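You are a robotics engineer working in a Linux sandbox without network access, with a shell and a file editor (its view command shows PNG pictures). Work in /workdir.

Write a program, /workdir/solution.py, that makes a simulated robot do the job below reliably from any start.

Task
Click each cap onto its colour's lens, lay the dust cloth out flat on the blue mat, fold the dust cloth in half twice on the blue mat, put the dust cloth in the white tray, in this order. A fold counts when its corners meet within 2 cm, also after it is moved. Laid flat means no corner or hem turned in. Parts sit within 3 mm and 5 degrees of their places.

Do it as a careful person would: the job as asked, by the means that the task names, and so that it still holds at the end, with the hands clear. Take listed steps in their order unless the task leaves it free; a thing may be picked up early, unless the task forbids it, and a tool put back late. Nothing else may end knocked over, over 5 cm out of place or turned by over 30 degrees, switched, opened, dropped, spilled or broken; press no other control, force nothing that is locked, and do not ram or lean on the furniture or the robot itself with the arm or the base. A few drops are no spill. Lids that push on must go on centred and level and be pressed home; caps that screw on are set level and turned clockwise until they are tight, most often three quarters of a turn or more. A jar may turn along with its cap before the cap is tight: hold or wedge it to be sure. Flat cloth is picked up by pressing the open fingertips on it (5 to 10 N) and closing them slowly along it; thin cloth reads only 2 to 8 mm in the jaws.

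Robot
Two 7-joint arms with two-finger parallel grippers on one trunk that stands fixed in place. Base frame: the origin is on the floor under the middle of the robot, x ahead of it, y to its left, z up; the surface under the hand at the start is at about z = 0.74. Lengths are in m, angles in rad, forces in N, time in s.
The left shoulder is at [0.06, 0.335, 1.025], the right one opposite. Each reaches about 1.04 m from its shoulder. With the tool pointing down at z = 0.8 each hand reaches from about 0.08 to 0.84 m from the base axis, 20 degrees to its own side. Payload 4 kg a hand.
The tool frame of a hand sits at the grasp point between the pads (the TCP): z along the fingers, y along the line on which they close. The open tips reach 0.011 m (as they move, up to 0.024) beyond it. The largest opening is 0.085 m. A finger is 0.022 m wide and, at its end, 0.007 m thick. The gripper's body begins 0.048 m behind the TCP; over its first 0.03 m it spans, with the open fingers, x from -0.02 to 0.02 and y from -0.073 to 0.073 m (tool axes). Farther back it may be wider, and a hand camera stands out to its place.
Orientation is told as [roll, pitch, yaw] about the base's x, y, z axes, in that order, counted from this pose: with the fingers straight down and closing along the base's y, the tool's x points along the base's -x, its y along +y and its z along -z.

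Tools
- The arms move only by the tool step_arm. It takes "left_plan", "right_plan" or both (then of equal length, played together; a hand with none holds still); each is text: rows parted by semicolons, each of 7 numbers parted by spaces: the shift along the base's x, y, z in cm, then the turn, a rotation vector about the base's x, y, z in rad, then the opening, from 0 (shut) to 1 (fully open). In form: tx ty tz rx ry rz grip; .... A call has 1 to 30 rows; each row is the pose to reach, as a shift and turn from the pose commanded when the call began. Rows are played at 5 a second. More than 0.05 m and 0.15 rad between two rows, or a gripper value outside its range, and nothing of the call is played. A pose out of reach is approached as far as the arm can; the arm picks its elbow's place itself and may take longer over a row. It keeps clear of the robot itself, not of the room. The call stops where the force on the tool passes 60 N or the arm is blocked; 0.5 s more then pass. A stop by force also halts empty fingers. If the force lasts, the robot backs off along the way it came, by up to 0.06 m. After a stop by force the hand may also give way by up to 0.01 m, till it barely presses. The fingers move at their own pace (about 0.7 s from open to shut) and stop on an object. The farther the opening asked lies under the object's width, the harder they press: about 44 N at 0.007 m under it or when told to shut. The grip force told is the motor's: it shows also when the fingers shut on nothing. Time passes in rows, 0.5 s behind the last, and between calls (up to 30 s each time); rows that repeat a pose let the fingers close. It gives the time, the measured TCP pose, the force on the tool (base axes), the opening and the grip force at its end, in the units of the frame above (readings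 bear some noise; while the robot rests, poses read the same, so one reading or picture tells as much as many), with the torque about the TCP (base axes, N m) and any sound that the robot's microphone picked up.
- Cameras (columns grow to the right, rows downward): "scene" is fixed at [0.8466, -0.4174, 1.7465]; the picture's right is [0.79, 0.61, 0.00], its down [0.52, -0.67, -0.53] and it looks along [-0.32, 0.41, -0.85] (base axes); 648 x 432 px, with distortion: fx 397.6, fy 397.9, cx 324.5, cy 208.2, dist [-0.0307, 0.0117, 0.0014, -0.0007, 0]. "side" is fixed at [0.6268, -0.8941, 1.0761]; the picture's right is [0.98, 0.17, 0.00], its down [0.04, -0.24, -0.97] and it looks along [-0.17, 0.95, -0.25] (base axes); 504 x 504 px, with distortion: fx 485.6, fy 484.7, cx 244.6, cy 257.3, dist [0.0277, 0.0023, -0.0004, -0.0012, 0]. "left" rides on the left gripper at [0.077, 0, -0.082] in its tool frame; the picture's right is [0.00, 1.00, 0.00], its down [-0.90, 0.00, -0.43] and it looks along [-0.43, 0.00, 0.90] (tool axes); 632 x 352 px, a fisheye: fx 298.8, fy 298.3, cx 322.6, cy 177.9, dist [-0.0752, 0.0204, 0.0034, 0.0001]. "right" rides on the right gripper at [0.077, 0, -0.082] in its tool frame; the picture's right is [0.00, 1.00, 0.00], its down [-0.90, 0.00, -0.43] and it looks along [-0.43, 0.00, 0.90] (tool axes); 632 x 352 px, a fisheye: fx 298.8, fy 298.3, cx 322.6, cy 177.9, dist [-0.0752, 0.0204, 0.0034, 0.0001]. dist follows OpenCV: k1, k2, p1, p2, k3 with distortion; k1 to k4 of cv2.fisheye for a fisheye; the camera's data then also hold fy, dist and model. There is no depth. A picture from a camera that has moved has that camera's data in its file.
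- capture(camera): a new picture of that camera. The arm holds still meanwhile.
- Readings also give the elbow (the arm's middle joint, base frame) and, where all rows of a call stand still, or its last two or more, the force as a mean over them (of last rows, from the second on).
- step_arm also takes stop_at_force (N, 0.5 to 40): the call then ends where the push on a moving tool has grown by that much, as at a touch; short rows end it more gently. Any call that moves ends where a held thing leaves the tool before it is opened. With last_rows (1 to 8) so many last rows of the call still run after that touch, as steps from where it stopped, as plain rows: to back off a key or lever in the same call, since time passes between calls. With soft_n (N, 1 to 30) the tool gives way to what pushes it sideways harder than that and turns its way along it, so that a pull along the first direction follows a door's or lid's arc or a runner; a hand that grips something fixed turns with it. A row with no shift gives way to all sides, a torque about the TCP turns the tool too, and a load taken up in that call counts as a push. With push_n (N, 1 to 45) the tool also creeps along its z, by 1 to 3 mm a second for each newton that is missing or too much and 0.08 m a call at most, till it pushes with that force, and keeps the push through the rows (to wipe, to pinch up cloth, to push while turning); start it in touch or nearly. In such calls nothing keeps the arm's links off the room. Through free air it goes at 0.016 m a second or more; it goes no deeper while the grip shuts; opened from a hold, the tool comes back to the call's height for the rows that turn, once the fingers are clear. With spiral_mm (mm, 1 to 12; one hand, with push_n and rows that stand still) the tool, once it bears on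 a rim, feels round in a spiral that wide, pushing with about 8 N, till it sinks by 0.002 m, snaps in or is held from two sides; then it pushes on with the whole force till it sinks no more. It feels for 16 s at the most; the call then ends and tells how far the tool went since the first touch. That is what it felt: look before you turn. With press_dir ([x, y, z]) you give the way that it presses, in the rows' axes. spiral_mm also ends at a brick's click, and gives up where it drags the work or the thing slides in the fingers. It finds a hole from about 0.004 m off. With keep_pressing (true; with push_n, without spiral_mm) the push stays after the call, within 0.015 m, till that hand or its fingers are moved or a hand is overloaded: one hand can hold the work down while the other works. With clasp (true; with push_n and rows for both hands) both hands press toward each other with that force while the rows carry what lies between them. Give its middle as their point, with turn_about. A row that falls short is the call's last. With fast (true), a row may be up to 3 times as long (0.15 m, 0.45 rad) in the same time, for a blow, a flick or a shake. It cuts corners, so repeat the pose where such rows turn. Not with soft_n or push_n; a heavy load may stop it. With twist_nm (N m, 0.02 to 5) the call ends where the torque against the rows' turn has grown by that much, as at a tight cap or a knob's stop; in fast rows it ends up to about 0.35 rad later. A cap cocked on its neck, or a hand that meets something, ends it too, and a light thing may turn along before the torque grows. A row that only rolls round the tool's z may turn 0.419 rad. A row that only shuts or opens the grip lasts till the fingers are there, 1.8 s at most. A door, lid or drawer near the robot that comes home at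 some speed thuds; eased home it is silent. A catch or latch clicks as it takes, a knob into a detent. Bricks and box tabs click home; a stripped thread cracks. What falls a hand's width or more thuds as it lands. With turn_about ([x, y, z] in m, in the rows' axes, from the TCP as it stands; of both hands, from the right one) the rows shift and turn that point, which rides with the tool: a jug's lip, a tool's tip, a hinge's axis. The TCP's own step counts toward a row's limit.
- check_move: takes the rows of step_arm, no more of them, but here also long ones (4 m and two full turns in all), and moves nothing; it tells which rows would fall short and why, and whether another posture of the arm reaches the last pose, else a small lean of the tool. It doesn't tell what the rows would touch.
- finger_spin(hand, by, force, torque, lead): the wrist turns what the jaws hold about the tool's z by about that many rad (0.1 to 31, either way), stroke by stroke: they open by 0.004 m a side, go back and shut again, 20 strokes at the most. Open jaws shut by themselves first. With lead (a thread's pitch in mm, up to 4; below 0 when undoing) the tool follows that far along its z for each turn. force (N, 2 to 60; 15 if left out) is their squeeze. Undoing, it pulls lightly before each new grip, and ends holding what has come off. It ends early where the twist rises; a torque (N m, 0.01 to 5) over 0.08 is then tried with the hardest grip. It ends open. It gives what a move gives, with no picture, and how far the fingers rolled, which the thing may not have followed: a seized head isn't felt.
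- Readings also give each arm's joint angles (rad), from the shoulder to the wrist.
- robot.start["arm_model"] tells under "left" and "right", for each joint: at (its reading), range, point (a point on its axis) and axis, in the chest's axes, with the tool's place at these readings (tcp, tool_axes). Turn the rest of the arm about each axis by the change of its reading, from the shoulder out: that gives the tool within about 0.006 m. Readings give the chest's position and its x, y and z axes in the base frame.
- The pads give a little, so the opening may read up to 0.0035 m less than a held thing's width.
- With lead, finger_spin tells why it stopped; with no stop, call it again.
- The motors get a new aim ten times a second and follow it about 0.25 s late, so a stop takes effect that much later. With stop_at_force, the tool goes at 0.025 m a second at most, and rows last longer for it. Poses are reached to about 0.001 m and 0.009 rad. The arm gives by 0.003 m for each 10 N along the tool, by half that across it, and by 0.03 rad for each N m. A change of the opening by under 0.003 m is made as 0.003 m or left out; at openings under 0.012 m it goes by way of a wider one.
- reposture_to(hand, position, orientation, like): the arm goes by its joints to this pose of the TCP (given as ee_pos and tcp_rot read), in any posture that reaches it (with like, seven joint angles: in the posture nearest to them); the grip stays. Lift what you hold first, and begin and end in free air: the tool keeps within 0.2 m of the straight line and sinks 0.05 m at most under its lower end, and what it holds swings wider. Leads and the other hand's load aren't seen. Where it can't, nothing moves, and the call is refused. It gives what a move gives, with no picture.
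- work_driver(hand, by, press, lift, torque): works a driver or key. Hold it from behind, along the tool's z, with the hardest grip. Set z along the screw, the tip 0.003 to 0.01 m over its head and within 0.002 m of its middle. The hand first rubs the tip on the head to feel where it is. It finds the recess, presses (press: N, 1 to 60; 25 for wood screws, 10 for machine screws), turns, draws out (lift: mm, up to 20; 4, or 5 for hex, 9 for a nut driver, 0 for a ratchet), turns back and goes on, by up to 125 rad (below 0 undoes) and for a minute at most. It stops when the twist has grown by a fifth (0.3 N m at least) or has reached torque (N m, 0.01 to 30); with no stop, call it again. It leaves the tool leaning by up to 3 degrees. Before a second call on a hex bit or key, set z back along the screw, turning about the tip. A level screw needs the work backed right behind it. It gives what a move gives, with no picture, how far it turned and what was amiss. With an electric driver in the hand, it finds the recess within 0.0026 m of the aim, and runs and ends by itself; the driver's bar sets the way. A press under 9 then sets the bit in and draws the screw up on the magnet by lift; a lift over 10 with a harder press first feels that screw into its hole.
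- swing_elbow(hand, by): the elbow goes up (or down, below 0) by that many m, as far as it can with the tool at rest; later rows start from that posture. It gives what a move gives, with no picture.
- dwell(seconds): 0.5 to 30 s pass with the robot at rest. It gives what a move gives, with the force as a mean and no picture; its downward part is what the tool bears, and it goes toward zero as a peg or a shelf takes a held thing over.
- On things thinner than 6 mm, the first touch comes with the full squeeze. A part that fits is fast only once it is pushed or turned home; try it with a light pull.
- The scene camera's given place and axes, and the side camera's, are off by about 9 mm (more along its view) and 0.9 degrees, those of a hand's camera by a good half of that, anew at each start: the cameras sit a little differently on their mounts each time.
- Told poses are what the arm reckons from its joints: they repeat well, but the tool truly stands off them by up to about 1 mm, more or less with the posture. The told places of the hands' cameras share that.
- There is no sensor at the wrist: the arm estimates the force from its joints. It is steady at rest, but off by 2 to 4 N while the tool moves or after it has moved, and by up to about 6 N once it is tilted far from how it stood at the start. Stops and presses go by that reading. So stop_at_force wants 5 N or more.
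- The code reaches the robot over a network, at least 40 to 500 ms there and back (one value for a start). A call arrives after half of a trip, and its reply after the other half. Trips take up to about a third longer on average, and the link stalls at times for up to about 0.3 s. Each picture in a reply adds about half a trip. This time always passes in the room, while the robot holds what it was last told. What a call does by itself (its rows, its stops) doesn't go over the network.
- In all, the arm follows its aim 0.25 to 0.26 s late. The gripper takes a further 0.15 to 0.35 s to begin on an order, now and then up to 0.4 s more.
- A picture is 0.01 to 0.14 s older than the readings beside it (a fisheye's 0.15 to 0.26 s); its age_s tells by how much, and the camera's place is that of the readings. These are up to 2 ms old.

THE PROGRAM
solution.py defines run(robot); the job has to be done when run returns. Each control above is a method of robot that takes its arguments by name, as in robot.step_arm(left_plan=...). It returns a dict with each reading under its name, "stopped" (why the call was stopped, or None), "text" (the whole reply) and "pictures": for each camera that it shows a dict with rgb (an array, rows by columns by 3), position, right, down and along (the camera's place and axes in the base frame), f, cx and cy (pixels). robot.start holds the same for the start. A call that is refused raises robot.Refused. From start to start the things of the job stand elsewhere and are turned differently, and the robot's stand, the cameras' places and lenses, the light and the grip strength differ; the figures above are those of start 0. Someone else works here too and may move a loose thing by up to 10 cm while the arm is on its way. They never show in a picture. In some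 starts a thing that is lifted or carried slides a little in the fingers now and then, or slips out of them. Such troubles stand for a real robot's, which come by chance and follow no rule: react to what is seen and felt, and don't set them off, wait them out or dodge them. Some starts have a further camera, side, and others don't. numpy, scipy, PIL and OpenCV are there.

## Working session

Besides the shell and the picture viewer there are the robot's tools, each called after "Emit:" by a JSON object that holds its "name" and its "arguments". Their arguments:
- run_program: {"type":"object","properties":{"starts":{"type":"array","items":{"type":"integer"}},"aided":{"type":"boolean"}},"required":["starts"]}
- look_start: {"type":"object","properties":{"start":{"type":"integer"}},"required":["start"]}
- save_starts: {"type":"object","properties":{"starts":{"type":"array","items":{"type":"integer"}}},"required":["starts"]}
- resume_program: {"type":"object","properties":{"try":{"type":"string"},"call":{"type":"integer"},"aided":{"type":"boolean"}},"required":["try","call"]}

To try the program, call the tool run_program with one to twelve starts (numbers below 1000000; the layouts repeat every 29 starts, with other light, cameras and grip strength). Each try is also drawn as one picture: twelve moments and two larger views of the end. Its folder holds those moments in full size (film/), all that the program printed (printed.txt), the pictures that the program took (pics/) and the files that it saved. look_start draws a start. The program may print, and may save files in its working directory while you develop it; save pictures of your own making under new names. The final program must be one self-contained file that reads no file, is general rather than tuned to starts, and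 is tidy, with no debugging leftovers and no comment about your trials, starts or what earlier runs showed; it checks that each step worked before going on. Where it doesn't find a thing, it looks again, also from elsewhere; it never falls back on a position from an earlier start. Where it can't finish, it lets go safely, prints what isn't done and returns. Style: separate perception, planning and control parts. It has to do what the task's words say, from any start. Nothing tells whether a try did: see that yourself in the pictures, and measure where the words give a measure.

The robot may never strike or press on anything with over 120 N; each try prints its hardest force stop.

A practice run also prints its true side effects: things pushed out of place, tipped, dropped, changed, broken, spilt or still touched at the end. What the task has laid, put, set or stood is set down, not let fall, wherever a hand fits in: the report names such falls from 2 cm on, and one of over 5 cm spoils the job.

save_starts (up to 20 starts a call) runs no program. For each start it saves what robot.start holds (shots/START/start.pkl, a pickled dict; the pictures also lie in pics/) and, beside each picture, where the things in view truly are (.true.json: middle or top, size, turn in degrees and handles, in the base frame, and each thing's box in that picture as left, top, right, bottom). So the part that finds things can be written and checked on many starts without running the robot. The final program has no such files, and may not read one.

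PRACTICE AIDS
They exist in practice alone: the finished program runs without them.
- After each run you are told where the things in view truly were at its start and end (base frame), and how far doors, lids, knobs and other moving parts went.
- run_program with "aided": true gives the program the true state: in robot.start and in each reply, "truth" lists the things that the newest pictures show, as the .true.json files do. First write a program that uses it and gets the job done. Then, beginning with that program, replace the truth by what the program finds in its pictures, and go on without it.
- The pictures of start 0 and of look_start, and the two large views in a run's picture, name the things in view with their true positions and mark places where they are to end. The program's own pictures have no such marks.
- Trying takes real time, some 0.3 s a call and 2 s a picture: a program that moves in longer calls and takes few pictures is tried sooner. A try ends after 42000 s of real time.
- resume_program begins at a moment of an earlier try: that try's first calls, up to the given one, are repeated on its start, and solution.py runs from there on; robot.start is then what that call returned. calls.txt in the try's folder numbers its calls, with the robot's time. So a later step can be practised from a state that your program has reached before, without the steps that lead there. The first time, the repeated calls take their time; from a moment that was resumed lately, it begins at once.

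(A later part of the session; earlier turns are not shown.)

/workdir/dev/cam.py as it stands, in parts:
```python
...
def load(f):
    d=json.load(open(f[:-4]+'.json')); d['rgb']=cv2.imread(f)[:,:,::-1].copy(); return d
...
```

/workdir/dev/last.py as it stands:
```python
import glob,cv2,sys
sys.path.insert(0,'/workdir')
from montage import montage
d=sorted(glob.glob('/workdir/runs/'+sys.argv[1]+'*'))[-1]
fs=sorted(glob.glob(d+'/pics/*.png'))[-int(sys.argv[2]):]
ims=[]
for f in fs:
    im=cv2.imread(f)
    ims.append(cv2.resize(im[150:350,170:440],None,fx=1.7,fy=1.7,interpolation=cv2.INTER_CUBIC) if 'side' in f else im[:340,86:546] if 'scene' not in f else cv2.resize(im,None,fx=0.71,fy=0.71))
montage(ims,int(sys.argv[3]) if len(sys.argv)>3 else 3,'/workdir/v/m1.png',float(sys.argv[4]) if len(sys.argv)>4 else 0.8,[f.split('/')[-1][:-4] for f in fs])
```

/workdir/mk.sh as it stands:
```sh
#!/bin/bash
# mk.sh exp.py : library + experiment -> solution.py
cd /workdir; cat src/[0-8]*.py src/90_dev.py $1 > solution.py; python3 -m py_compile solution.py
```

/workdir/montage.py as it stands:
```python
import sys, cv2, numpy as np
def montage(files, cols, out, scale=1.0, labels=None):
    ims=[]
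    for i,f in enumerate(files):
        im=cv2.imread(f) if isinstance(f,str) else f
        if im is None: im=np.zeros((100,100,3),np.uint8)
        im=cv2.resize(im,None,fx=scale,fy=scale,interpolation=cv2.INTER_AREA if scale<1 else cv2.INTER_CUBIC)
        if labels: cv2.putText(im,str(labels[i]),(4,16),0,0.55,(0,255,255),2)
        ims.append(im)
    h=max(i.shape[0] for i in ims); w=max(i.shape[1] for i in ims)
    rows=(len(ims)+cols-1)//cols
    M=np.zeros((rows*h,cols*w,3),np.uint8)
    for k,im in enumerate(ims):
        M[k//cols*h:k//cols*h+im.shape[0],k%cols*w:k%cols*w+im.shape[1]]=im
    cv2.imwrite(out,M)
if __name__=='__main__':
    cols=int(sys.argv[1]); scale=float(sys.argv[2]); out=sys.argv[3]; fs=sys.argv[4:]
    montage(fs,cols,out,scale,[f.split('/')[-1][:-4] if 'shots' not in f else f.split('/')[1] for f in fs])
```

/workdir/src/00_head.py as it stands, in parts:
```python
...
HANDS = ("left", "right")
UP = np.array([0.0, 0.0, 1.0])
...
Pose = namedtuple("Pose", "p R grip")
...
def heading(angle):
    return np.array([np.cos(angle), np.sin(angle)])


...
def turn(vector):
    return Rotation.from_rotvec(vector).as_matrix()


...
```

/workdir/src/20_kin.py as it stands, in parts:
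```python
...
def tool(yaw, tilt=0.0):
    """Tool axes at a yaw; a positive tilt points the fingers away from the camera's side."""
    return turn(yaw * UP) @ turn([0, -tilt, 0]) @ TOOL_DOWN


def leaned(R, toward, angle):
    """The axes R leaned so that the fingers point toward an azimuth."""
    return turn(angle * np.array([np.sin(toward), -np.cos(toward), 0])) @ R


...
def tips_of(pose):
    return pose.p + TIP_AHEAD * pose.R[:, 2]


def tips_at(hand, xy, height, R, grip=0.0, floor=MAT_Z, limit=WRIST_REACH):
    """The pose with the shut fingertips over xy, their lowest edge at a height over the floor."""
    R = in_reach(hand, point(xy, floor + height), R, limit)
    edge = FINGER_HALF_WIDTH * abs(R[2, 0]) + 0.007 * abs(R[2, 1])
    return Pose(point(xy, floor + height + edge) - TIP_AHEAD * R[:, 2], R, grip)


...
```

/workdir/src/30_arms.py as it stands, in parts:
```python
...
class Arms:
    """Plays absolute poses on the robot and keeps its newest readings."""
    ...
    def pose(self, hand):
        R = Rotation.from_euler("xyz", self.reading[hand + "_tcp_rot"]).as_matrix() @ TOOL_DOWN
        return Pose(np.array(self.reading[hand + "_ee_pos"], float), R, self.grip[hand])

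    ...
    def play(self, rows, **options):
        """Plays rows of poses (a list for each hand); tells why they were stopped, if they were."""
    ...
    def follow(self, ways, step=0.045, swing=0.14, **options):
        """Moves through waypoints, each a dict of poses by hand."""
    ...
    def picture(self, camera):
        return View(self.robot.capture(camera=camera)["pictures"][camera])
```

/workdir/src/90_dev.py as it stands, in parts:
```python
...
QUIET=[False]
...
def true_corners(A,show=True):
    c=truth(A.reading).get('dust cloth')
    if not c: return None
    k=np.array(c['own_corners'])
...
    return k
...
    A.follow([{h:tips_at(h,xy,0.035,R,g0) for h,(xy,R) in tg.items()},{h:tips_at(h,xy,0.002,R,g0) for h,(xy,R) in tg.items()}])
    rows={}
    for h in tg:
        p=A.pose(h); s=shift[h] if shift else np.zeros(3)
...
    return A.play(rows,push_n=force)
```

View /workdir/v/m1.png

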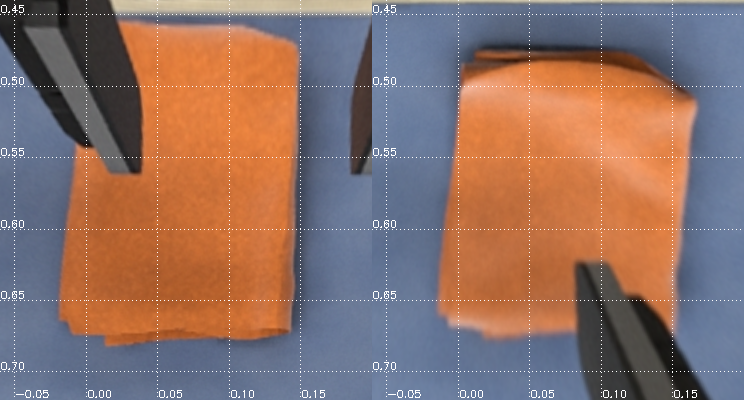

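```bash
cd /workdir; cat > exp/t1.py <<'E'
def run(robot):
    A=Arms(robot); A.grip={'left':0.6,'right':0.6}; QUIET[0]=True
    a=true_corners(A)
    g0=0.27; w=g0*0.085
    R={'left':leaned(tool(np.pi-0.01),-np.pi/2,0.3),'right':leaned(tool(0,0.25),-np.pi/2,0.1)}
    xy={'left':(0.655,0.143+0.004-w/2),'right':(0.492,0.148+0.004-w/2)}
    A.follow([{h:tips_at(h,xy[h],0.045,R[h],g0) for h in HANDS}]); A.picture('left'); A.picture('right')
    QUIET[0]=False
    pinch(A,{h:(xy[h],R[h]) for h in HANDS},g0=g0,force=5,n=3,shift={h:np.array([0,-w/4,0]) for h in HANDS})
    b=true_corners(A); A.picture('left'); A.picture('right')
    T={h:tips_of(A.pose(h)) for h in HANDS}; mid=(T['left']+T['right'])[:2]/2; half=(T['left']-T['right'])[0]/2-0.002
    def at(m,yaw,z,g=0,ln=0):
        return {h:tips_at(h,np.array(m)+s*half*heading(yaw),z,turn(yaw*UP)@R[h],g,limit=0.725) for h,s in (('left',1),('right',-1))}
    tc=np.array([0.618,0.49]); ty=np.radians(7); e=heading(ty+np.pi/2)
    A.follow([at(mid+[0,0.02],0,0.04),at(tc-0.17*e,ty,0.055)],step=0.025)
    true_corners(A); A.picture('side')
    A.follow([at(tc-0.05*e,ty,0.055),at(tc+0.065*e,ty,0.045)],step=0.025)
    true_corners(A); A.picture('side'); A.picture('scene')
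    p={h:A.pose(h) for h in HANDS}
    A.play({h:[Pose(p[h].p,p[h].R,0.25)] for h in HANDS})
    A.follow([{h:Pose(p[h].p+[0,0.005,0.06],p[h].R,0.25) for h in HANDS}])
    true_corners(A); QUIET[0]=True
    A.follow([{'right':tips_at('right',[0.5,0.1],0.15,tool(0),0.5),'left':tips_at('left',[0.6,0.49],0.16,R['left'],1)}])
    true_corners(A); A.picture('left')
E
./mk.sh exp/t1.py
```

```text
(no output)
```

Emit:
{"name": "resume_program", "arguments": {"try": "026_start0", "call": 59, "aided": true}}

```text
start 0: the program ran to its end; ended at 138 s after 16 calls; force stops 0; side effects: none; picture: runs/027_start0/film.png
truly, at the start (base frame, m): purple lens cap middle [0.678, -0.304, 0.746], turned -99.0 degrees; red lens cap middle [0.549, -0.31, 0.746], turned -93.0 degrees; yellow lens cap middle [0.474, -0.306, 0.746], turned -72.0 degrees; green lens cap middle [0.754, -0.298, 0.746], turned -80.0 degrees; blue lens cap middle [0.472, -0.378, 0.746], turned 99.0 degrees; dust cloth middle [0.632, 0.123, 0.751], its own corners [[0.472, -0.053, 0.743], [0.631, -0.012, 0.743], [0.796, 0.29, 0.761], [0.654, 0.249, 0.743]], 39% lying open; blue mat top [0.675, 0.09, 0.742], turned -90.0 degrees; white tray top [0.618, 0.49, 0.744], turned -83.0 degrees; chamber cover middle [0.58, -0.47, 0.757], turned -90.0 degrees; scrap tray middle [0.72, -0.47, 0.751], turned -90.0 degrees
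truly, at the end (base frame, m): purple lens cap middle [0.678, -0.304, 0.746], turned -99.0 degrees; red lens cap middle [0.549, -0.31, 0.746], turned -93.0 degrees; yellow lens cap middle [0.474, -0.306, 0.746], turned -72.0 degrees; green lens cap middle [0.754, -0.298, 0.746], turned -80.0 degrees; blue lens cap middle [0.472, -0.378, 0.746], turned 99.0 degrees; dust cloth middle [0.605, 0.512, 0.749], its own corners [[0.719, 0.46, 0.745], [0.705, 0.456, 0.745], [0.683, 0.43, 0.745], [0.688, 0.427, 0.746]], 28% lying open; blue mat top [0.675, 0.09, 0.742], turned -90.0 degrees; white tray top [0.618, 0.49, 0.744], turned -83.0 degrees; white tray middle [0.618, 0.49, 0.755], turned -83.0 degrees
  CLOTH [[0.667, -0.004, 0.743], [0.675, 0.019, 0.743], [0.652, -0.007, 0.743], [0.658, -0.012, 0.744]] 0.27 0.776 {'10': 24, '20': 15, '21': 35, '30': 12, '31': 35, '32': 8}
  step 142s t=118.9 gap 0.068   l [0.6557, 0.1441, 0.7697] [0.302, 0.007, 3.136] F[-0.3, -1.5, 1.2] w0.0229 g0 | r [0.4861, 0.1425, 0.771] [-0.107, -0.253, 0.031] F[-0.7, 0.0, 0.2] w0.0224 g0
  step 19s t=121.4 gap 0.069  {'push_n': 5} l [0.6558, 0.1373, 0.7674] [0.307, 0.005, 3.131] F[-0.1, 0.3, 5.2] w0.0023 g43 | r [0.487, 0.1371, 0.7685] [-0.106, -0.248, 0.033] F[-0.6, 1.9, 4.3] w0.0023 g7
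  CLOTH [[0.672, 0.003, 0.743], [0.668, 0.008, 0.743], [0.644, -0.016, 0.743], [0.649, -0.021, 0.744]] 0.26 0.776 {'10': 6, '20': 34, '21': 34, '30': 33, '31': 35, '32': 7}
  step 37s t=125.8 gap 0.065   l [0.7162, 0.3367, 0.8204] [0.296, 0.007, -3.025] F[0.7, -1.2, 1.5] w0.0023 g44 | r [0.5517, 0.3075, 0.8213] [0.053, -0.387, 0.145] F[0.7, 0.7, 1.7] w0.0023 g6
  CLOTH [[0.747, 0.232, 0.743], [0.739, 0.229, 0.743], [0.717, 0.203, 0.743], [0.722, 0.2, 0.744]] 0.22 0.818 {'10': 9, '20': 42, '21': 34, '30': 41, '31': 34, '32': 6}
  step 29s t=129.1 gap 0.094   l [0.6877, 0.5713, 0.8123] [0.302, 0.002, -3.026] F[1.2, -1.1, 2.0] w0.0023 g44 | r [0.5193, 0.528, 0.8112] [0.782, -0.698, -0.028] F[-0.9, 0.5, 1.5] w0.0023 g6
  CLOTH [[0.718, 0.461, 0.745], [0.705, 0.456, 0.745], [0.683, 0.43, 0.745], [0.688, 0.427, 0.746]] 0.23 0.819 {'10': 14, '20': 47, '21': 34, '30': 45, '31': 34, '32': 6}
  step 23s t=132.1 gap 0.134   l [0.6879, 0.5729, 0.8123] [0.302, 0.002, -3.026] F[0.1, -2.0, 1.5] w0.0213 g0 | r [0.5191, 0.528, 0.811] [0.782, -0.698, -0.028] F[-1.1, 0.6, 2.0] w0.0216 g0
  step 2s t=134.1 gap 0.134   l [0.6877, 0.5759, 0.8719] [0.302, 0.002, -3.026] F[0.4, -1.6, 0.7] w0.0213 g0 | r [0.5199, 0.5341, 0.8742] [0.782, -0.7, -0.03] F[-1.6, -1.1, 0.4] w0.0216 g0
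  CLOTH [[0.719, 0.46, 0.745], [0.705, 0.456, 0.745], [0.683, 0.43, 0.745], [0.688, 0.427, 0.746]] 0.28 0.775 {'10': 15, '20': 47, '21': 34, '30': 45, '31': 34, '32': 6}
  CLOTH [[0.719, 0.46, 0.745], [0.705, 0.456, 0.745], [0.683, 0.43, 0.745], [0.688, 0.427, 0.746]] 0.28 0.775 {'10': 15, '20': 47, '21': 34, '30': 45, '31': 34, '32': 6}
```

```bash
cd /workdir; python3 dev/last.py 027 8 4 0.7
```

```text
(no output)
```

View /workdir/v/m1.png

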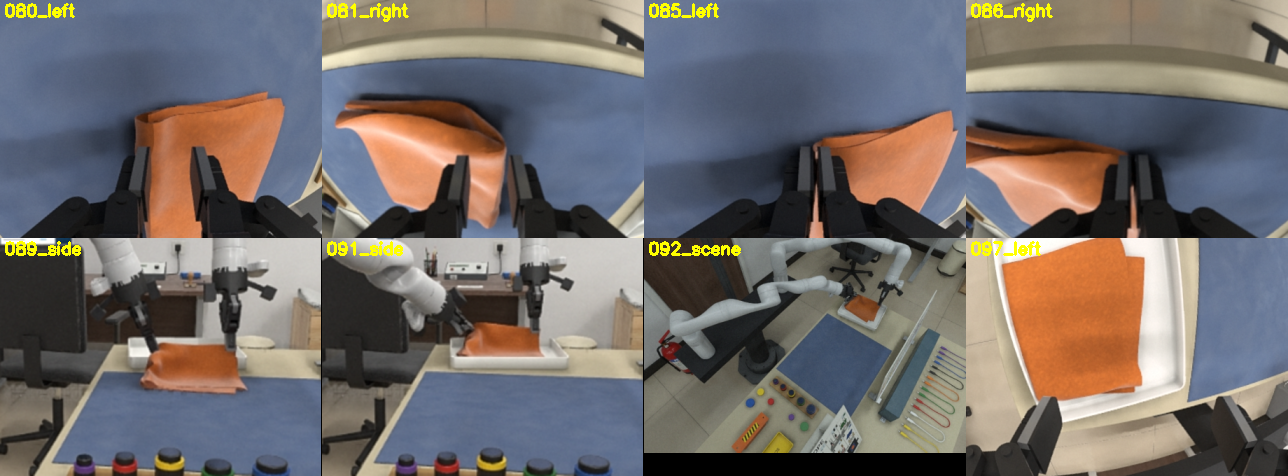

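```bash
cd /workdir && ls && ls exp runs && cat mk.sh && cat src/00_head.py src/10_see.py src/20_kin.py src/30_arms.py src/90_dev.py
```

```text
__pycache__
dev
exp
mk.sh
montage.py
pics
pv.sh
runs
shots
solution.py
src
start0
v
exp:
f2.py
p2.py
p3.py
p4.py
p5.py
p6.py
t1.py

runs:
003_start0
004_start0
005_start0
006_start0
007_start0
008_start0
009_start0
010_start0
011_start0
012_start0
013_start0
014_start0
015_start0
016_start0
017_start0
018_start0
019_start0
020_start0
021_start0
022_start0
023_start0
024_start0
025_start0
026_start0
027_start0
#!/bin/bash
# mk.sh exp.py : library + experiment -> solution.py
cd /workdir; cat src/[0-8]*.py src/90_dev.py $1 > solution.py; python3 -m py_compile solution.py
"""Caps the lenses, spreads the dust cloth, folds it twice and puts it in the tray."""
from collections import namedtuple

import cv2
import numpy as np
from scipy import ndimage, optimize
from scipy.spatial.transform import Rotation

HANDS = ("left", "right")
UP = np.array([0.0, 0.0, 1.0])
TABLE_Z = 0.74
MAT_Z = 0.742

Pose = namedtuple("Pose", "p R grip")


class Trouble(Exception):
    """A step did not go as planned."""


def unit(v):
    v = np.asarray(v, float)
    return v / np.linalg.norm(v)


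def heading(angle):
    return np.array([np.cos(angle), np.sin(angle)])


def azimuth(v):
    return float(np.arctan2(v[1], v[0]))


def wrap(angle, period=2 * np.pi):
    return (angle + period / 2) % period - period / 2


def point(xy, z):
    return np.array([xy[0], xy[1], z], float)


def turn(vector):
    return Rotation.from_rotvec(vector).as_matrix()


def turn_between(first, second):
    return Rotation.from_matrix(second @ first.T).as_rotvec()


class View:
    def __init__(self, picture):
        self.picture = picture

# ---------------------------------------------------------------------------
# Planning: hand poses
# ---------------------------------------------------------------------------

TOOL_DOWN = np.diag([-1.0, 1.0, -1.0])
SHOULDER = {"left": np.array([0.06, 0.335, 1.025]), "right": np.array([0.06, -0.335, 1.025])}
WRIST_BACK = 0.309
WRIST_REACH = 0.718
TIP_AHEAD = 0.024
FINGER_HALF_WIDTH = 0.011
FULL_OPENING = 0.085
# Balls (x, y, z, radius) in the tool frame that enclose a hand, its camera and its wrist.
HAND_BALLS = np.array([
    [0, 0, 0.008, 0.016], [0, 0.035, -0.035, 0.022], [0, -0.035, -0.035, 0.022],
    [0, 0.045, -0.07, 0.022], [0, -0.045, -0.07, 0.022], [0, 0, -0.11, 0.042],
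    [0, 0, -0.16, 0.042], [0, 0, -0.21, 0.042], [0, 0, -0.26, 0.046], [0, 0, -0.309, 0.058],
    [0.085, 0, -0.098, 0.024], [0.058, 0.03, -0.155, 0.025], [0.058, -0.03, -0.155, 0.025],
    [-0.04, 0, -0.11, 0.026]])


def tool(yaw, tilt=0.0):
    """Tool axes at a yaw; a positive tilt points the fingers away from the camera's side."""
    return turn(yaw * UP) @ turn([0, -tilt, 0]) @ TOOL_DOWN


def leaned(R, toward, angle):
    """The axes R leaned so that the fingers point toward an azimuth."""
    return turn(angle * np.array([np.sin(toward), -np.cos(toward), 0])) @ R


def wrist_distance(hand, tcp, R):
    return np.linalg.norm(tcp - WRIST_BACK * R[:, 2] - SHOULDER[hand])


def in_reach(hand, tips, R, limit=WRIST_REACH):
    """R, leaned about the fingertips as little as the arm's reach demands."""
    axis = unit(np.cross(R[:, 2], tips - SHOULDER[hand]))
    for angle in np.arange(0, 1.6, 0.01):
        leaning = turn(angle * axis) @ R
        if wrist_distance(hand, tips - TIP_AHEAD * leaning[:, 2], leaning) <= limit:
            return leaning
    return leaning


def tips_of(pose):
    return pose.p + TIP_AHEAD * pose.R[:, 2]


def tips_at(hand, xy, height, R, grip=0.0, floor=MAT_Z, limit=WRIST_REACH):
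    """The pose with the shut fingertips over xy, their lowest edge at a height over the floor."""
    R = in_reach(hand, point(xy, floor + height), R, limit)
    edge = FINGER_HALF_WIDTH * abs(R[2, 0]) + 0.007 * abs(R[2, 1])
    return Pose(point(xy, floor + height + edge) - TIP_AHEAD * R[:, 2], R, grip)


def balls(pose):
    return pose.p + HAND_BALLS[:, :3] @ pose.R.T


def hand_gap(first, second):
    """The clearance between two hands."""
    apart = np.linalg.norm(balls(first)[:, None] - balls(second)[None], axis=2)
    return float((apart - HAND_BALLS[:, 3, None] - HAND_BALLS[None, :, 3]).min())


def between(first, second, share):
    rotation = turn(share * turn_between(first.R, second.R)) @ first.R
    return Pose(first.p + share * (second.p - first.p), rotation, second.grip)


# ---------------------------------------------------------------------------
# Control: the arms
# ---------------------------------------------------------------------------

class Arms:
    """Plays absolute poses on the robot and keeps its newest readings."""

    def __init__(self, robot):
        self.robot = robot
        self.reading = robot.start
        self.grip = {hand: min(1.0, robot.start[hand + "_width"] / FULL_OPENING) for hand in HANDS}

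    def pose(self, hand):
        R = Rotation.from_euler("xyz", self.reading[hand + "_tcp_rot"]).as_matrix() @ TOOL_DOWN
        return Pose(np.array(self.reading[hand + "_ee_pos"], float), R, self.grip[hand])

    def width(self, hand):
        return self.reading[hand + "_width"]

    def force(self, hand):
        return np.array(self.reading[hand + "_force"], float)

    def play(self, rows, **options):
        """Plays rows of poses (a list for each hand); tells why they were stopped, if they were."""
        count = max(len(poses) for poses in rows.values())
        for first in range(0, count, 30):
            plans = {}
            for hand, poses in rows.items():
                part = (poses + poses[-1:] * (count - len(poses)))[first:first + 30]
                now = self.pose(hand)
                plans[hand + "_plan"] = "; ".join(
                    " ".join("%.4f" % value for value in
                             [*(100 * (pose.p - now.p)), *turn_between(now.R, pose.R), pose.grip])
                    for pose in part)
                self.grip[hand] = part[-1].grip
            self.reading = self.robot.step_arm(**plans, **options)
            log_step(self, rows, options)  # DEV
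            if self.reading["stopped"]:
                return self.reading["stopped"]
            if "out of reach" in self.reading["text"]:
                return "out of reach"
        return None

    def follow(self, ways, step=0.045, swing=0.14, **options):
        """Moves through waypoints, each a dict of poses by hand."""
        now = {hand: self.pose(hand) for way in ways for hand in way}
        rows = {hand: [] for hand in now}
        for way in ways:
            goal = {**now, **way}
            count = int(np.ceil(max(
                max(np.linalg.norm(goal[hand].p - now[hand].p) / step,
                    np.linalg.norm(turn_between(now[hand].R, goal[hand].R)) / swing, 1) for hand in now)))
            for hand in now:
                rows[hand] += [between(now[hand], goal[hand], k / count) for k in range(1, count + 1)]
            now = goal
        return self.play(rows, **options)

    def picture(self, camera):
        return View(self.robot.capture(camera=camera)["pictures"][camera])


import time as _time
_T=[_time.time()]
QUIET=[False]
def log_step(A,rows,options):
    if QUIET[0] and not A.reading['stopped'] and 'reach' not in A.reading['text']: return
    r=A.reading; t=_time.time()
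    gap=min(hand_gap(rows.get('left',[A.pose('left')])[min(k,len(rows.get('left',[0]))-1)],rows.get('right',[A.pose('right')])[min(k,len(rows.get('right',[0]))-1)]) for k in range(max(len(v) for v in rows.values())))
    print('  step %.0fs t=%.1f gap %.3f'%(t-_T[0],r['time_s'],gap),r['stopped'] or '',options or '',' | '.join('%s %s %s F%s w%.4f g%.0f'%(h[0],r[h+'_ee_pos'],r[h+'_tcp_rot'],r[h+'_force'],r[h+'_width'],r[h+'_grip_force']) for h in rows))
    _T[0]=t
    for l in r['text'].split('\n'):
        if l.split(':')[0] not in r and not l.startswith(('left_','right_')) or 'reach' in l or 'sound' in l: print('     TEXT',l[:300])
def truth(r):
    return {t['name']:t for t in (r.get('truth') or [])}
def true_corners(A,show=True):
    c=truth(A.reading).get('dust cloth')
    if not c: return None
    k=np.array(c['own_corners'])
    if show: print('  CLOTH',c['own_corners'],c['lies_open'],c['top_z'],{f'{i}{j}':int(round(1000*np.linalg.norm(k[i]-k[j]))) for i in range(4) for j in range(i)})
    return k
def pinch(A,tg,g0=0.55,force=7,n=10,shift=None,g1=0):
    A.follow([{h:tips_at(h,xy,0.035,R,g0) for h,(xy,R) in tg.items()},{h:tips_at(h,xy,0.002,R,g0) for h,(xy,R) in tg.items()}])
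    rows={}
    for h in tg:
        p=A.pose(h); s=shift[h] if shift else np.zeros(3)
        rows[h]=[p]*2+[Pose(p.p+s*k/n,p.R,g0+(g1-g0)*k/n) for k in range(1,n+1)]+[Pose(p.p+s,p.R,g1)]
    return A.play(rows,push_n=force)
```

```bash
cd /workdir && cat exp/f2.py exp/t1.py dev/cam.py dev/orth.py dev/last.py dev/layouts.py
```

```text
def run(robot):
    A=Arms(robot); A.grip={'left':0.6,'right':0.6}; QUIET[0]=True
    c=true_corners(A,0)
    ym=0.02; G=0.03
    xs={'right':0.492,'left':0.668-0.022}
    RB={'right':tool(0,0.0),'left':tool(np.pi-0.01,0)}
    A.follow([{'left':Pose(np.array([0.66,0.18,0.95]),tool(np.pi/2,0),0.6),'right':Pose(np.array([0.50,-0.1,0.92]),RB['right'],0.6)},
            {'left':tips_at('left',[0.66,0.06],0.1,RB['left'],0.6),'right':tips_at('right',[0.48,-0.02],0.1,RB['right'],0.6)}])
    QUIET[0]=False
    pinch(A,{h:((xs[h],ym),RB[h]) for h in HANDS},force=24,n=4,g0=0.72,g1=G)
    true_corners(A)
    A.follow([{h:Pose(A.pose(h).p+0.025*UP,A.pose(h).R,G) for h in HANDS}],step=0.0125)
    A.picture('left'); A.picture('right'); QUIET[0]=True
    xs={h:tips_of(A.pose(h))[0] for h in HANDS}; xs['right']+=0.002
    RB['right']=tool(0,0.15)
    def at(y,z,g=G,t=0):
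        return {h:tips_at(h,[xs[h],y],z,leaned(RB[h],-np.pi/2,t),g) for h in HANDS}
    A.follow([at(ym,0.10),at(ym-0.03,0.15),at(-0.13,0.15)],step=0.03)
    true_corners(A); A.picture('side'); print(A.width('left'),A.width('right'))
    A.follow([at(-0.10,0.13),at(-0.01,0.095,G,0.2),at(0.08,0.03,G,0.5),at(0.12,0.01,G,0.6)],step=0.035)
    true_corners(A); A.picture('side')
    A.follow([at(0.12,0.012,0.3,0.6),at(0.16,0.05,0.3,0.6)],step=0.03)
    A.follow([{'left':tips_at('left',[0.66,0.12],0.17,RB['left'],0.6),'right':tips_at('right',[0.47,0.0],0.17,RB['right'],0.6)}])
    true_corners(A); A.picture('left'); A.picture('right'); A.picture('side')
def run(robot):
    A=Arms(robot); A.grip={'left':0.6,'right':0.6}; QUIET[0]=True
    a=true_corners(A)
    g0=0.27; w=g0*0.085
    R={'left':leaned(tool(np.pi-0.01),-np.pi/2,0.3),'right':leaned(tool(0,0.25),-np.pi/2,0.1)}
    xy={'left':(0.655,0.143+0.004-w/2),'right':(0.492,0.148+0.004-w/2)}
    A.follow([{h:tips_at(h,xy[h],0.045,R[h],g0) for h in HANDS}]); A.picture('left'); A.picture('right')
    QUIET[0]=False
    pinch(A,{h:(xy[h],R[h]) for h in HANDS},g0=g0,force=5,n=3,shift={h:np.array([0,-w/4,0]) for h in HANDS})
    b=true_corners(A); A.picture('left'); A.picture('right')
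    T={h:tips_of(A.pose(h)) for h in HANDS}; mid=(T['left']+T['right'])[:2]/2; half=(T['left']-T['right'])[0]/2-0.002
    def at(m,yaw,z,g=0,ln=0):
        return {h:tips_at(h,np.array(m)+s*half*heading(yaw),z,turn(yaw*UP)@R[h],g,limit=0.725) for h,s in (('left',1),('right',-1))}
    tc=np.array([0.618,0.49]); ty=np.radians(7); e=heading(ty+np.pi/2)
    A.follow([at(mid+[0,0.02],0,0.04),at(tc-0.17*e,ty,0.055)],step=0.025)
    true_corners(A); A.picture('side')
    A.follow([at(tc-0.05*e,ty,0.055),at(tc+0.065*e,ty,0.045)],step=0.025)
    true_corners(A); A.picture('side'); A.picture('scene')
    p={h:A.pose(h) for h in HANDS}
    A.play({h:[Pose(p[h].p,p[h].R,0.25)] for h in HANDS})
    A.follow([{h:Pose(p[h].p+[0,0.005,0.06],p[h].R,0.25) for h in HANDS}])
    true_corners(A); QUIET[0]=True
    A.follow([{'right':tips_at('right',[0.5,0.1],0.15,tool(0),0.5),'left':tips_at('left',[0.6,0.49],0.16,R['left'],1)}])
    true_corners(A); A.picture('left')
import numpy as np, cv2, json
def load(f):
    d=json.load(open(f[:-4]+'.json')); d['rgb']=cv2.imread(f)[:,:,::-1].copy(); return d
def ray(d,uv):
    K=np.array([[d['f'],0,d['cx']],[0,d['fy'],d['cy']],[0,0,1.]]); uv=np.array(uv,float).reshape(-1,1,2)
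    if d['model']=='fisheye': n=cv2.fisheye.undistortPoints(uv,K,np.array(d['dist'],float))
    else: n=cv2.undistortPoints(uv,K,np.array(d['dist'],float))
    n=n.reshape(-1,2); v=n[:,:1]*np.array(d['right'])+n[:,1:]*np.array(d['down'])+np.array(d['along'])
    return v/np.linalg.norm(v,axis=1,keepdims=True)
def tri(obs):
    A=np.zeros((3,3));b=np.zeros(3)
    for d,uv in obs:
        v=ray(d,uv)[0];P=np.eye(3)-np.outer(v,v);A+=P;b+=P@np.array(d['position'])
    return np.linalg.solve(A,b)
def onz(d,uv,z):
    v=ray(d,uv);p=np.array(d['position']);return p+v*((z-p[2])/v[:,2:])
def project(d,P):
    P=np.asarray(P,float); q=(P-np.array(d['position']))@np.array([d['right'],d['down'],d['along']]).T
    k=d['dist']
    if d['model']=='fisheye':
        r=np.hypot(q[...,0],q[...,1]); th=np.arctan2(r,q[...,2]); t2=th*th
        s=th*(1+t2*(k[0]+t2*(k[1]+t2*(k[2]+t2*k[3]))))/np.maximum(r,1e-9); x,y=q[...,0]*s,q[...,1]*s
    else:
        x,y=q[...,0]/q[...,2],q[...,1]/q[...,2]; r2=x*x+y*y; s=1+r2*(k[0]+r2*(k[1]+r2*k[4]))
        x,y=x*s+2*k[2]*x*y+k[3]*(r2+2*x*x),y*s+k[2]*(r2+2*y*y)+2*k[3]*x*y
    return np.stack([d['cx']+d['f']*x,d['cy']+d['fy']*y],-1)
def ortho(d,x0,x1,y0,y1,res=0.001,z=0.744):
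    # rows: x, cols: y (as the hand camera sees it)
    X,Y=np.meshgrid(np.arange(x0,x1,res),np.arange(y0,y1,res),indexing='ij')
    uv=project(d,np.stack([X,Y,np.full_like(X,z)],-1)).astype(np.float32)
    return cv2.remap(d['rgb'],uv[...,0],uv[...,1],cv2.INTER_CUBIC)
import sys; sys.path.insert(0,'/workdir/dev'); sys.path.insert(0,'/workdir')
from cam import *; from montage import montage
def grid(f,x0,x1,y0,y1,res=0.001,z=0.745):
    d=load(f); im=ortho(d,x0,x1,y0,y1,res,z)[:,:,::-1].copy()
    for x in np.arange(np.ceil(x0/0.05)*0.05,x1,0.05):
        r=int(round((x-x0)/res)); im[r,::4]=(255,255,255); cv2.putText(im,'%.2f'%x,(0,r-2),0,0.35,(255,255,255),1)
    for y in np.arange(np.ceil(y0/0.05)*0.05,y1,0.05):
        c=int(round((y-y0)/res)); 
        if c<im.shape[1]: im[::4,c]=(255,255,255); cv2.putText(im,'%.2f'%y,(c+1,im.shape[0]-3),0,0.35,(255,255,255),1)
    return im
if __name__=='__main__':
    b=[float(a) for a in sys.argv[1:6]]
    montage([grid(f,*b) for f in sys.argv[6:]],min(3,len(sys.argv)-6),'/workdir/v/m1.png')
import glob,cv2,sys
sys.path.insert(0,'/workdir')
from montage import montage
d=sorted(glob.glob('/workdir/runs/'+sys.argv[1]+'*'))[-1]
fs=sorted(glob.glob(d+'/pics/*.png'))[-int(sys.argv[2]):]
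ims=[]
for f in fs:
    im=cv2.imread(f)
    ims.append(cv2.resize(im[150:350,170:440],None,fx=1.7,fy=1.7,interpolation=cv2.INTER_CUBIC) if 'side' in f else im[:340,86:546] if 'scene' not in f else cv2.resize(im,None,fx=0.71,fy=0.71))
montage(ims,int(sys.argv[3]) if len(sys.argv)>3 else 3,'/workdir/v/m1.png',float(sys.argv[4]) if len(sys.argv)>4 else 0.8,[f.split('/')[-1][:-4] for f in fs])
import json,numpy as np,glob
def things(s):
    T={}
    for f in glob.glob(f'shots/{s}/pics/*.true.json'):
        for t in json.load(open(f))['things']: T[t['name']]=t
    return T
if __name__=='__main__':
  for s in range(29):
    T=things(s); t=T['white tray']; m=T['blue mat']
    t['top']=t.get('top') or t.get('centre'); x,y,_=t['top']
    a=np.array([x-0.08,y+0.07,0.92])-[0.06,-0.335,1.025]; b=np.array([x-0.08,y-0.075,0.76])-[0.06,-0.335,1.025]
    print(s,t['top'],t['yaw'],m['top'][1],'start %.3f end %.3f'%(np.linalg.norm(a),np.linalg.norm(b)))
```

```bash
cd /workdir && python3 -c "
import json
for t in json.load(open('shots/0/pics/000_scene.true.json'))['things']: print(t)
"; ls runs/027_start0 runs/027_start0/pics; cat runs/027_start0/printed.txt | head -40; cat runs/012_start0/calls.txt | tail -25
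```

```text
{'name': 'purple lens cap', 'centre': [0.678, -0.304, 0.746], 'size': [0.028, 0.028, 0.012], 'yaw': -99.0, 'tilt': 0, 'foot_top_z': [0.74, 0.752], 'box': [291, 354, 303, 367]}
{'name': 'red lens cap', 'centre': [0.549, -0.31, 0.746], 'size': [0.032, 0.032, 0.012], 'yaw': -93.0, 'tilt': 0, 'foot_top_z': [0.74, 0.752], 'box': [249, 322, 262, 336]}
{'name': 'yellow lens cap', 'centre': [0.474, -0.306, 0.746], 'size': [0.036, 0.036, 0.012], 'yaw': -72.0, 'tilt': 0, 'foot_top_z': [0.74, 0.752], 'box': [228, 303, 243, 318]}
{'name': 'green lens cap', 'centre': [0.754, -0.298, 0.746], 'size': [0.04, 0.04, 0.012], 'yaw': -80.0, 'tilt': 0, 'foot_top_z': [0.74, 0.752], 'box': [314, 370, 331, 389]}
{'name': 'blue lens cap', 'centre': [0.472, -0.378, 0.746], 'size': [0.044, 0.044, 0.012], 'yaw': 99.0, 'tilt': 0, 'foot_top_z': [0.74, 0.752], 'box': [204, 323, 224, 341]}
{'name': 'dust cloth', 'centre': [0.632, 0.123, 0.751], 'corners': [[0.691, 0.296, 0.749], [0.472, -0.053, 0.743], [0.557, -0.065, 0.75], [0.803, 0.276, 0.755]], 'top_z': 0.775, 'own_corners': [[0.472, -0.053, 0.743], [0.631, -0.012, 0.743], [0.796, 0.29, 0.761], [0.654, 0.249, 0.743]], 'lies_open': 0.39, 'box': [298, 197, 460, 261]}
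{'name': 'blue mat', 'top': [0.675, 0.09, 0.742], 'size': [0.5, 0.46], 'yaw': -90.0}
{'name': 'white tray', 'top': [0.618, 0.49, 0.744], 'size': [0.205, 0.255], 'yaw': -83.0}
{'name': 'chamber cover', 'centre': [0.58, -0.47, 0.757], 'size': [0.188, 0.05, 0.035], 'yaw': -90.0, 'tilt': 0, 'foot_top_z': [0.74, 0.775], 'box': [175, 349, 252, 436]}
{'name': 'scrap tray', 'centre': [0.72, -0.47, 0.751], 'size': [0.165, 0.09, 0.022], 'yaw': -90.0, 'tilt': 0, 'foot_top_z': [0.74, 0.762], 'box': [234, 390, 301, 436]}
runs/027_start0:
calls.txt
film
film.png
pics
printed.txt
solution.py

runs/027_start0/pics:
078_side.json
078_side.png
080_left.json
080_left.png
081_right.json
081_right.png
085_left.json
085_left.png
086_right.json
086_right.png
089_side.json
089_side.png
091_side.json
091_side.png
092_scene.json
092_scene.png
097_left.json
097_left.png
  CLOTH [[0.667, -0.004, 0.743], [0.675, 0.019, 0.743], [0.652, -0.007, 0.743], [0.658, -0.012, 0.744]] 0.27 0.776 {'10': 24, '20': 15, '21': 35, '30': 12, '31': 35, '32': 8}
  step 142s t=118.9 gap 0.068   l [0.6557, 0.1441, 0.7697] [0.302, 0.007, 3.136] F[-0.3, -1.5, 1.2] w0.0229 g0 | r [0.4861, 0.1425, 0.771] [-0.107, -0.253, 0.031] F[-0.7, 0.0, 0.2] w0.0224 g0
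  step 19s t=121.4 gap 0.069  {'push_n': 5} l [0.6558, 0.1373, 0.7674] [0.307, 0.005, 3.131] F[-0.1, 0.3, 5.2] w0.0023 g43 | r [0.487, 0.1371, 0.7685] [-0.106, -0.248, 0.033] F[-0.6, 1.9, 4.3] w0.0023 g7
  CLOTH [[0.672, 0.003, 0.743], [0.668, 0.008, 0.743], [0.644, -0.016, 0.743], [0.649, -0.021, 0.744]] 0.26 0.776 {'10': 6, '20': 34, '21': 34, '30': 33, '31': 35, '32': 7}
  step 37s t=125.8 gap 0.065   l [0.7162, 0.3367, 0.8204] [0.296, 0.007, -3.025] F[0.7, -1.2, 1.5] w0.0023 g44 | r [0.5517, 0.3075, 0.8213] [0.053, -0.387, 0.145] F[0.7, 0.7, 1.7] w0.0023 g6
  CLOTH [[0.747, 0.232, 0.743], [0.739, 0.229, 0.743], [0.717, 0.203, 0.743], [0.722, 0.2, 0.744]] 0.22 0.818 {'10': 9, '20': 42, '21': 34, '30': 41, '31': 34, '32': 6}
  step 29s t=129.1 gap 0.094   l [0.6877, 0.5713, 0.8123] [0.302, 0.002, -3.026] F[1.2, -1.1, 2.0] w0.0023 g44 | r [0.5193, 0.528, 0.8112] [0.782, -0.698, -0.028] F[-0.9, 0.5, 1.5] w0.0023 g6
  CLOTH [[0.718, 0.461, 0.745], [0.705, 0.456, 0.745], [0.683, 0.43, 0.745], [0.688, 0.427, 0.746]] 0.23 0.819 {'10': 14, '20': 47, '21': 34, '30': 45, '31': 34, '32': 6}
  step 23s t=132.1 gap 0.134   l [0.6879, 0.5729, 0.8123] [0.302, 0.002, -3.026] F[0.1, -2.0, 1.5] w0.0213 g0 | r [0.5191, 0.528, 0.811] [0.782, -0.698, -0.028] F[-1.1, 0.6, 2.0] w0.0216 g0
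  step 2s t=134.1 gap 0.134   l [0.6877, 0.5759, 0.8719] [0.302, 0.002, -3.026] F[0.4, -1.6, 0.7] w0.0213 g0 | r [0.5199, 0.5341, 0.8742] [0.782, -0.7, -0.03] F[-1.6, -1.1, 0.4] w0.0216 g0
  CLOTH [[0.719, 0.46, 0.745], [0.705, 0.456, 0.745], [0.683, 0.43, 0.745], [0.688, 0.427, 0.746]] 0.28 0.775 {'10': 15, '20': 47, '21': 34, '30': 45, '31': 34, '32': 6}
  CLOTH [[0.719, 0.46, 0.745], [0.705, 0.456, 0.745], [0.683, 0.43, 0.745], [0.688, 0.427, 0.746]] 0.28 0.775 {'10': 15, '20': 47, '21': 34, '30': 45, '31': 34, '32': 6}
20 43.6 s capture
21 45.3 s step_arm
22 45.6 s capture
23 48.9 s step_arm
24 49.2 s capture
25 49.6 s capture
26 52.8 s step_arm
27 54.2 s step_arm
28 56.0 s step_arm
29 57.2 s step_arm
30 60.5 s step_arm
31 61.7 s step_arm
32 70.1 s step_arm
33 73.3 s step_arm
34 73.6 s capture
35 74.0 s capture
36 78.3 s step_arm
37 78.5 s capture
38 78.9 s capture
39 79.3 s capture
40 81.0 s step_arm
41 86.0 s step_arm
42 86.3 s capture
43 86.7 s capture
44 87.1 s capture
```

View /workdir/start0/pics/000_scene.png

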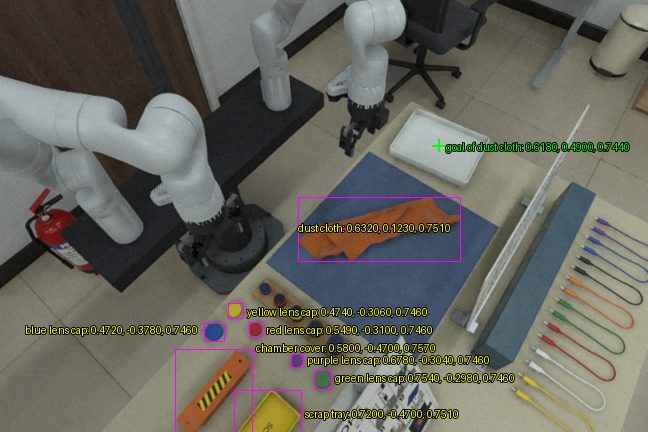

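```bash
cd /workdir && ls runs/026_start0/pics | tail -8; tail -8 runs/026_start0/calls.txt; python3 dev/orth.py 0.42 0.72 -0.06 0.22 0.0008 $(ls runs/026_start0/pics/*left.png | tail -1) $(ls runs/026_start0/pics/*right.png | tail -1)
```

```text
071_side.json
071_side.png
075_left.json
075_left.png
076_right.json
076_right.png
077_side.json
077_side.png
52 104.5 s capture
53 107.7 s step_arm
54 108.0 s capture
55 109.5 s step_arm
56 112.3 s step_arm
57 112.6 s capture
58 113.0 s capture
59 113.4 s capture
```

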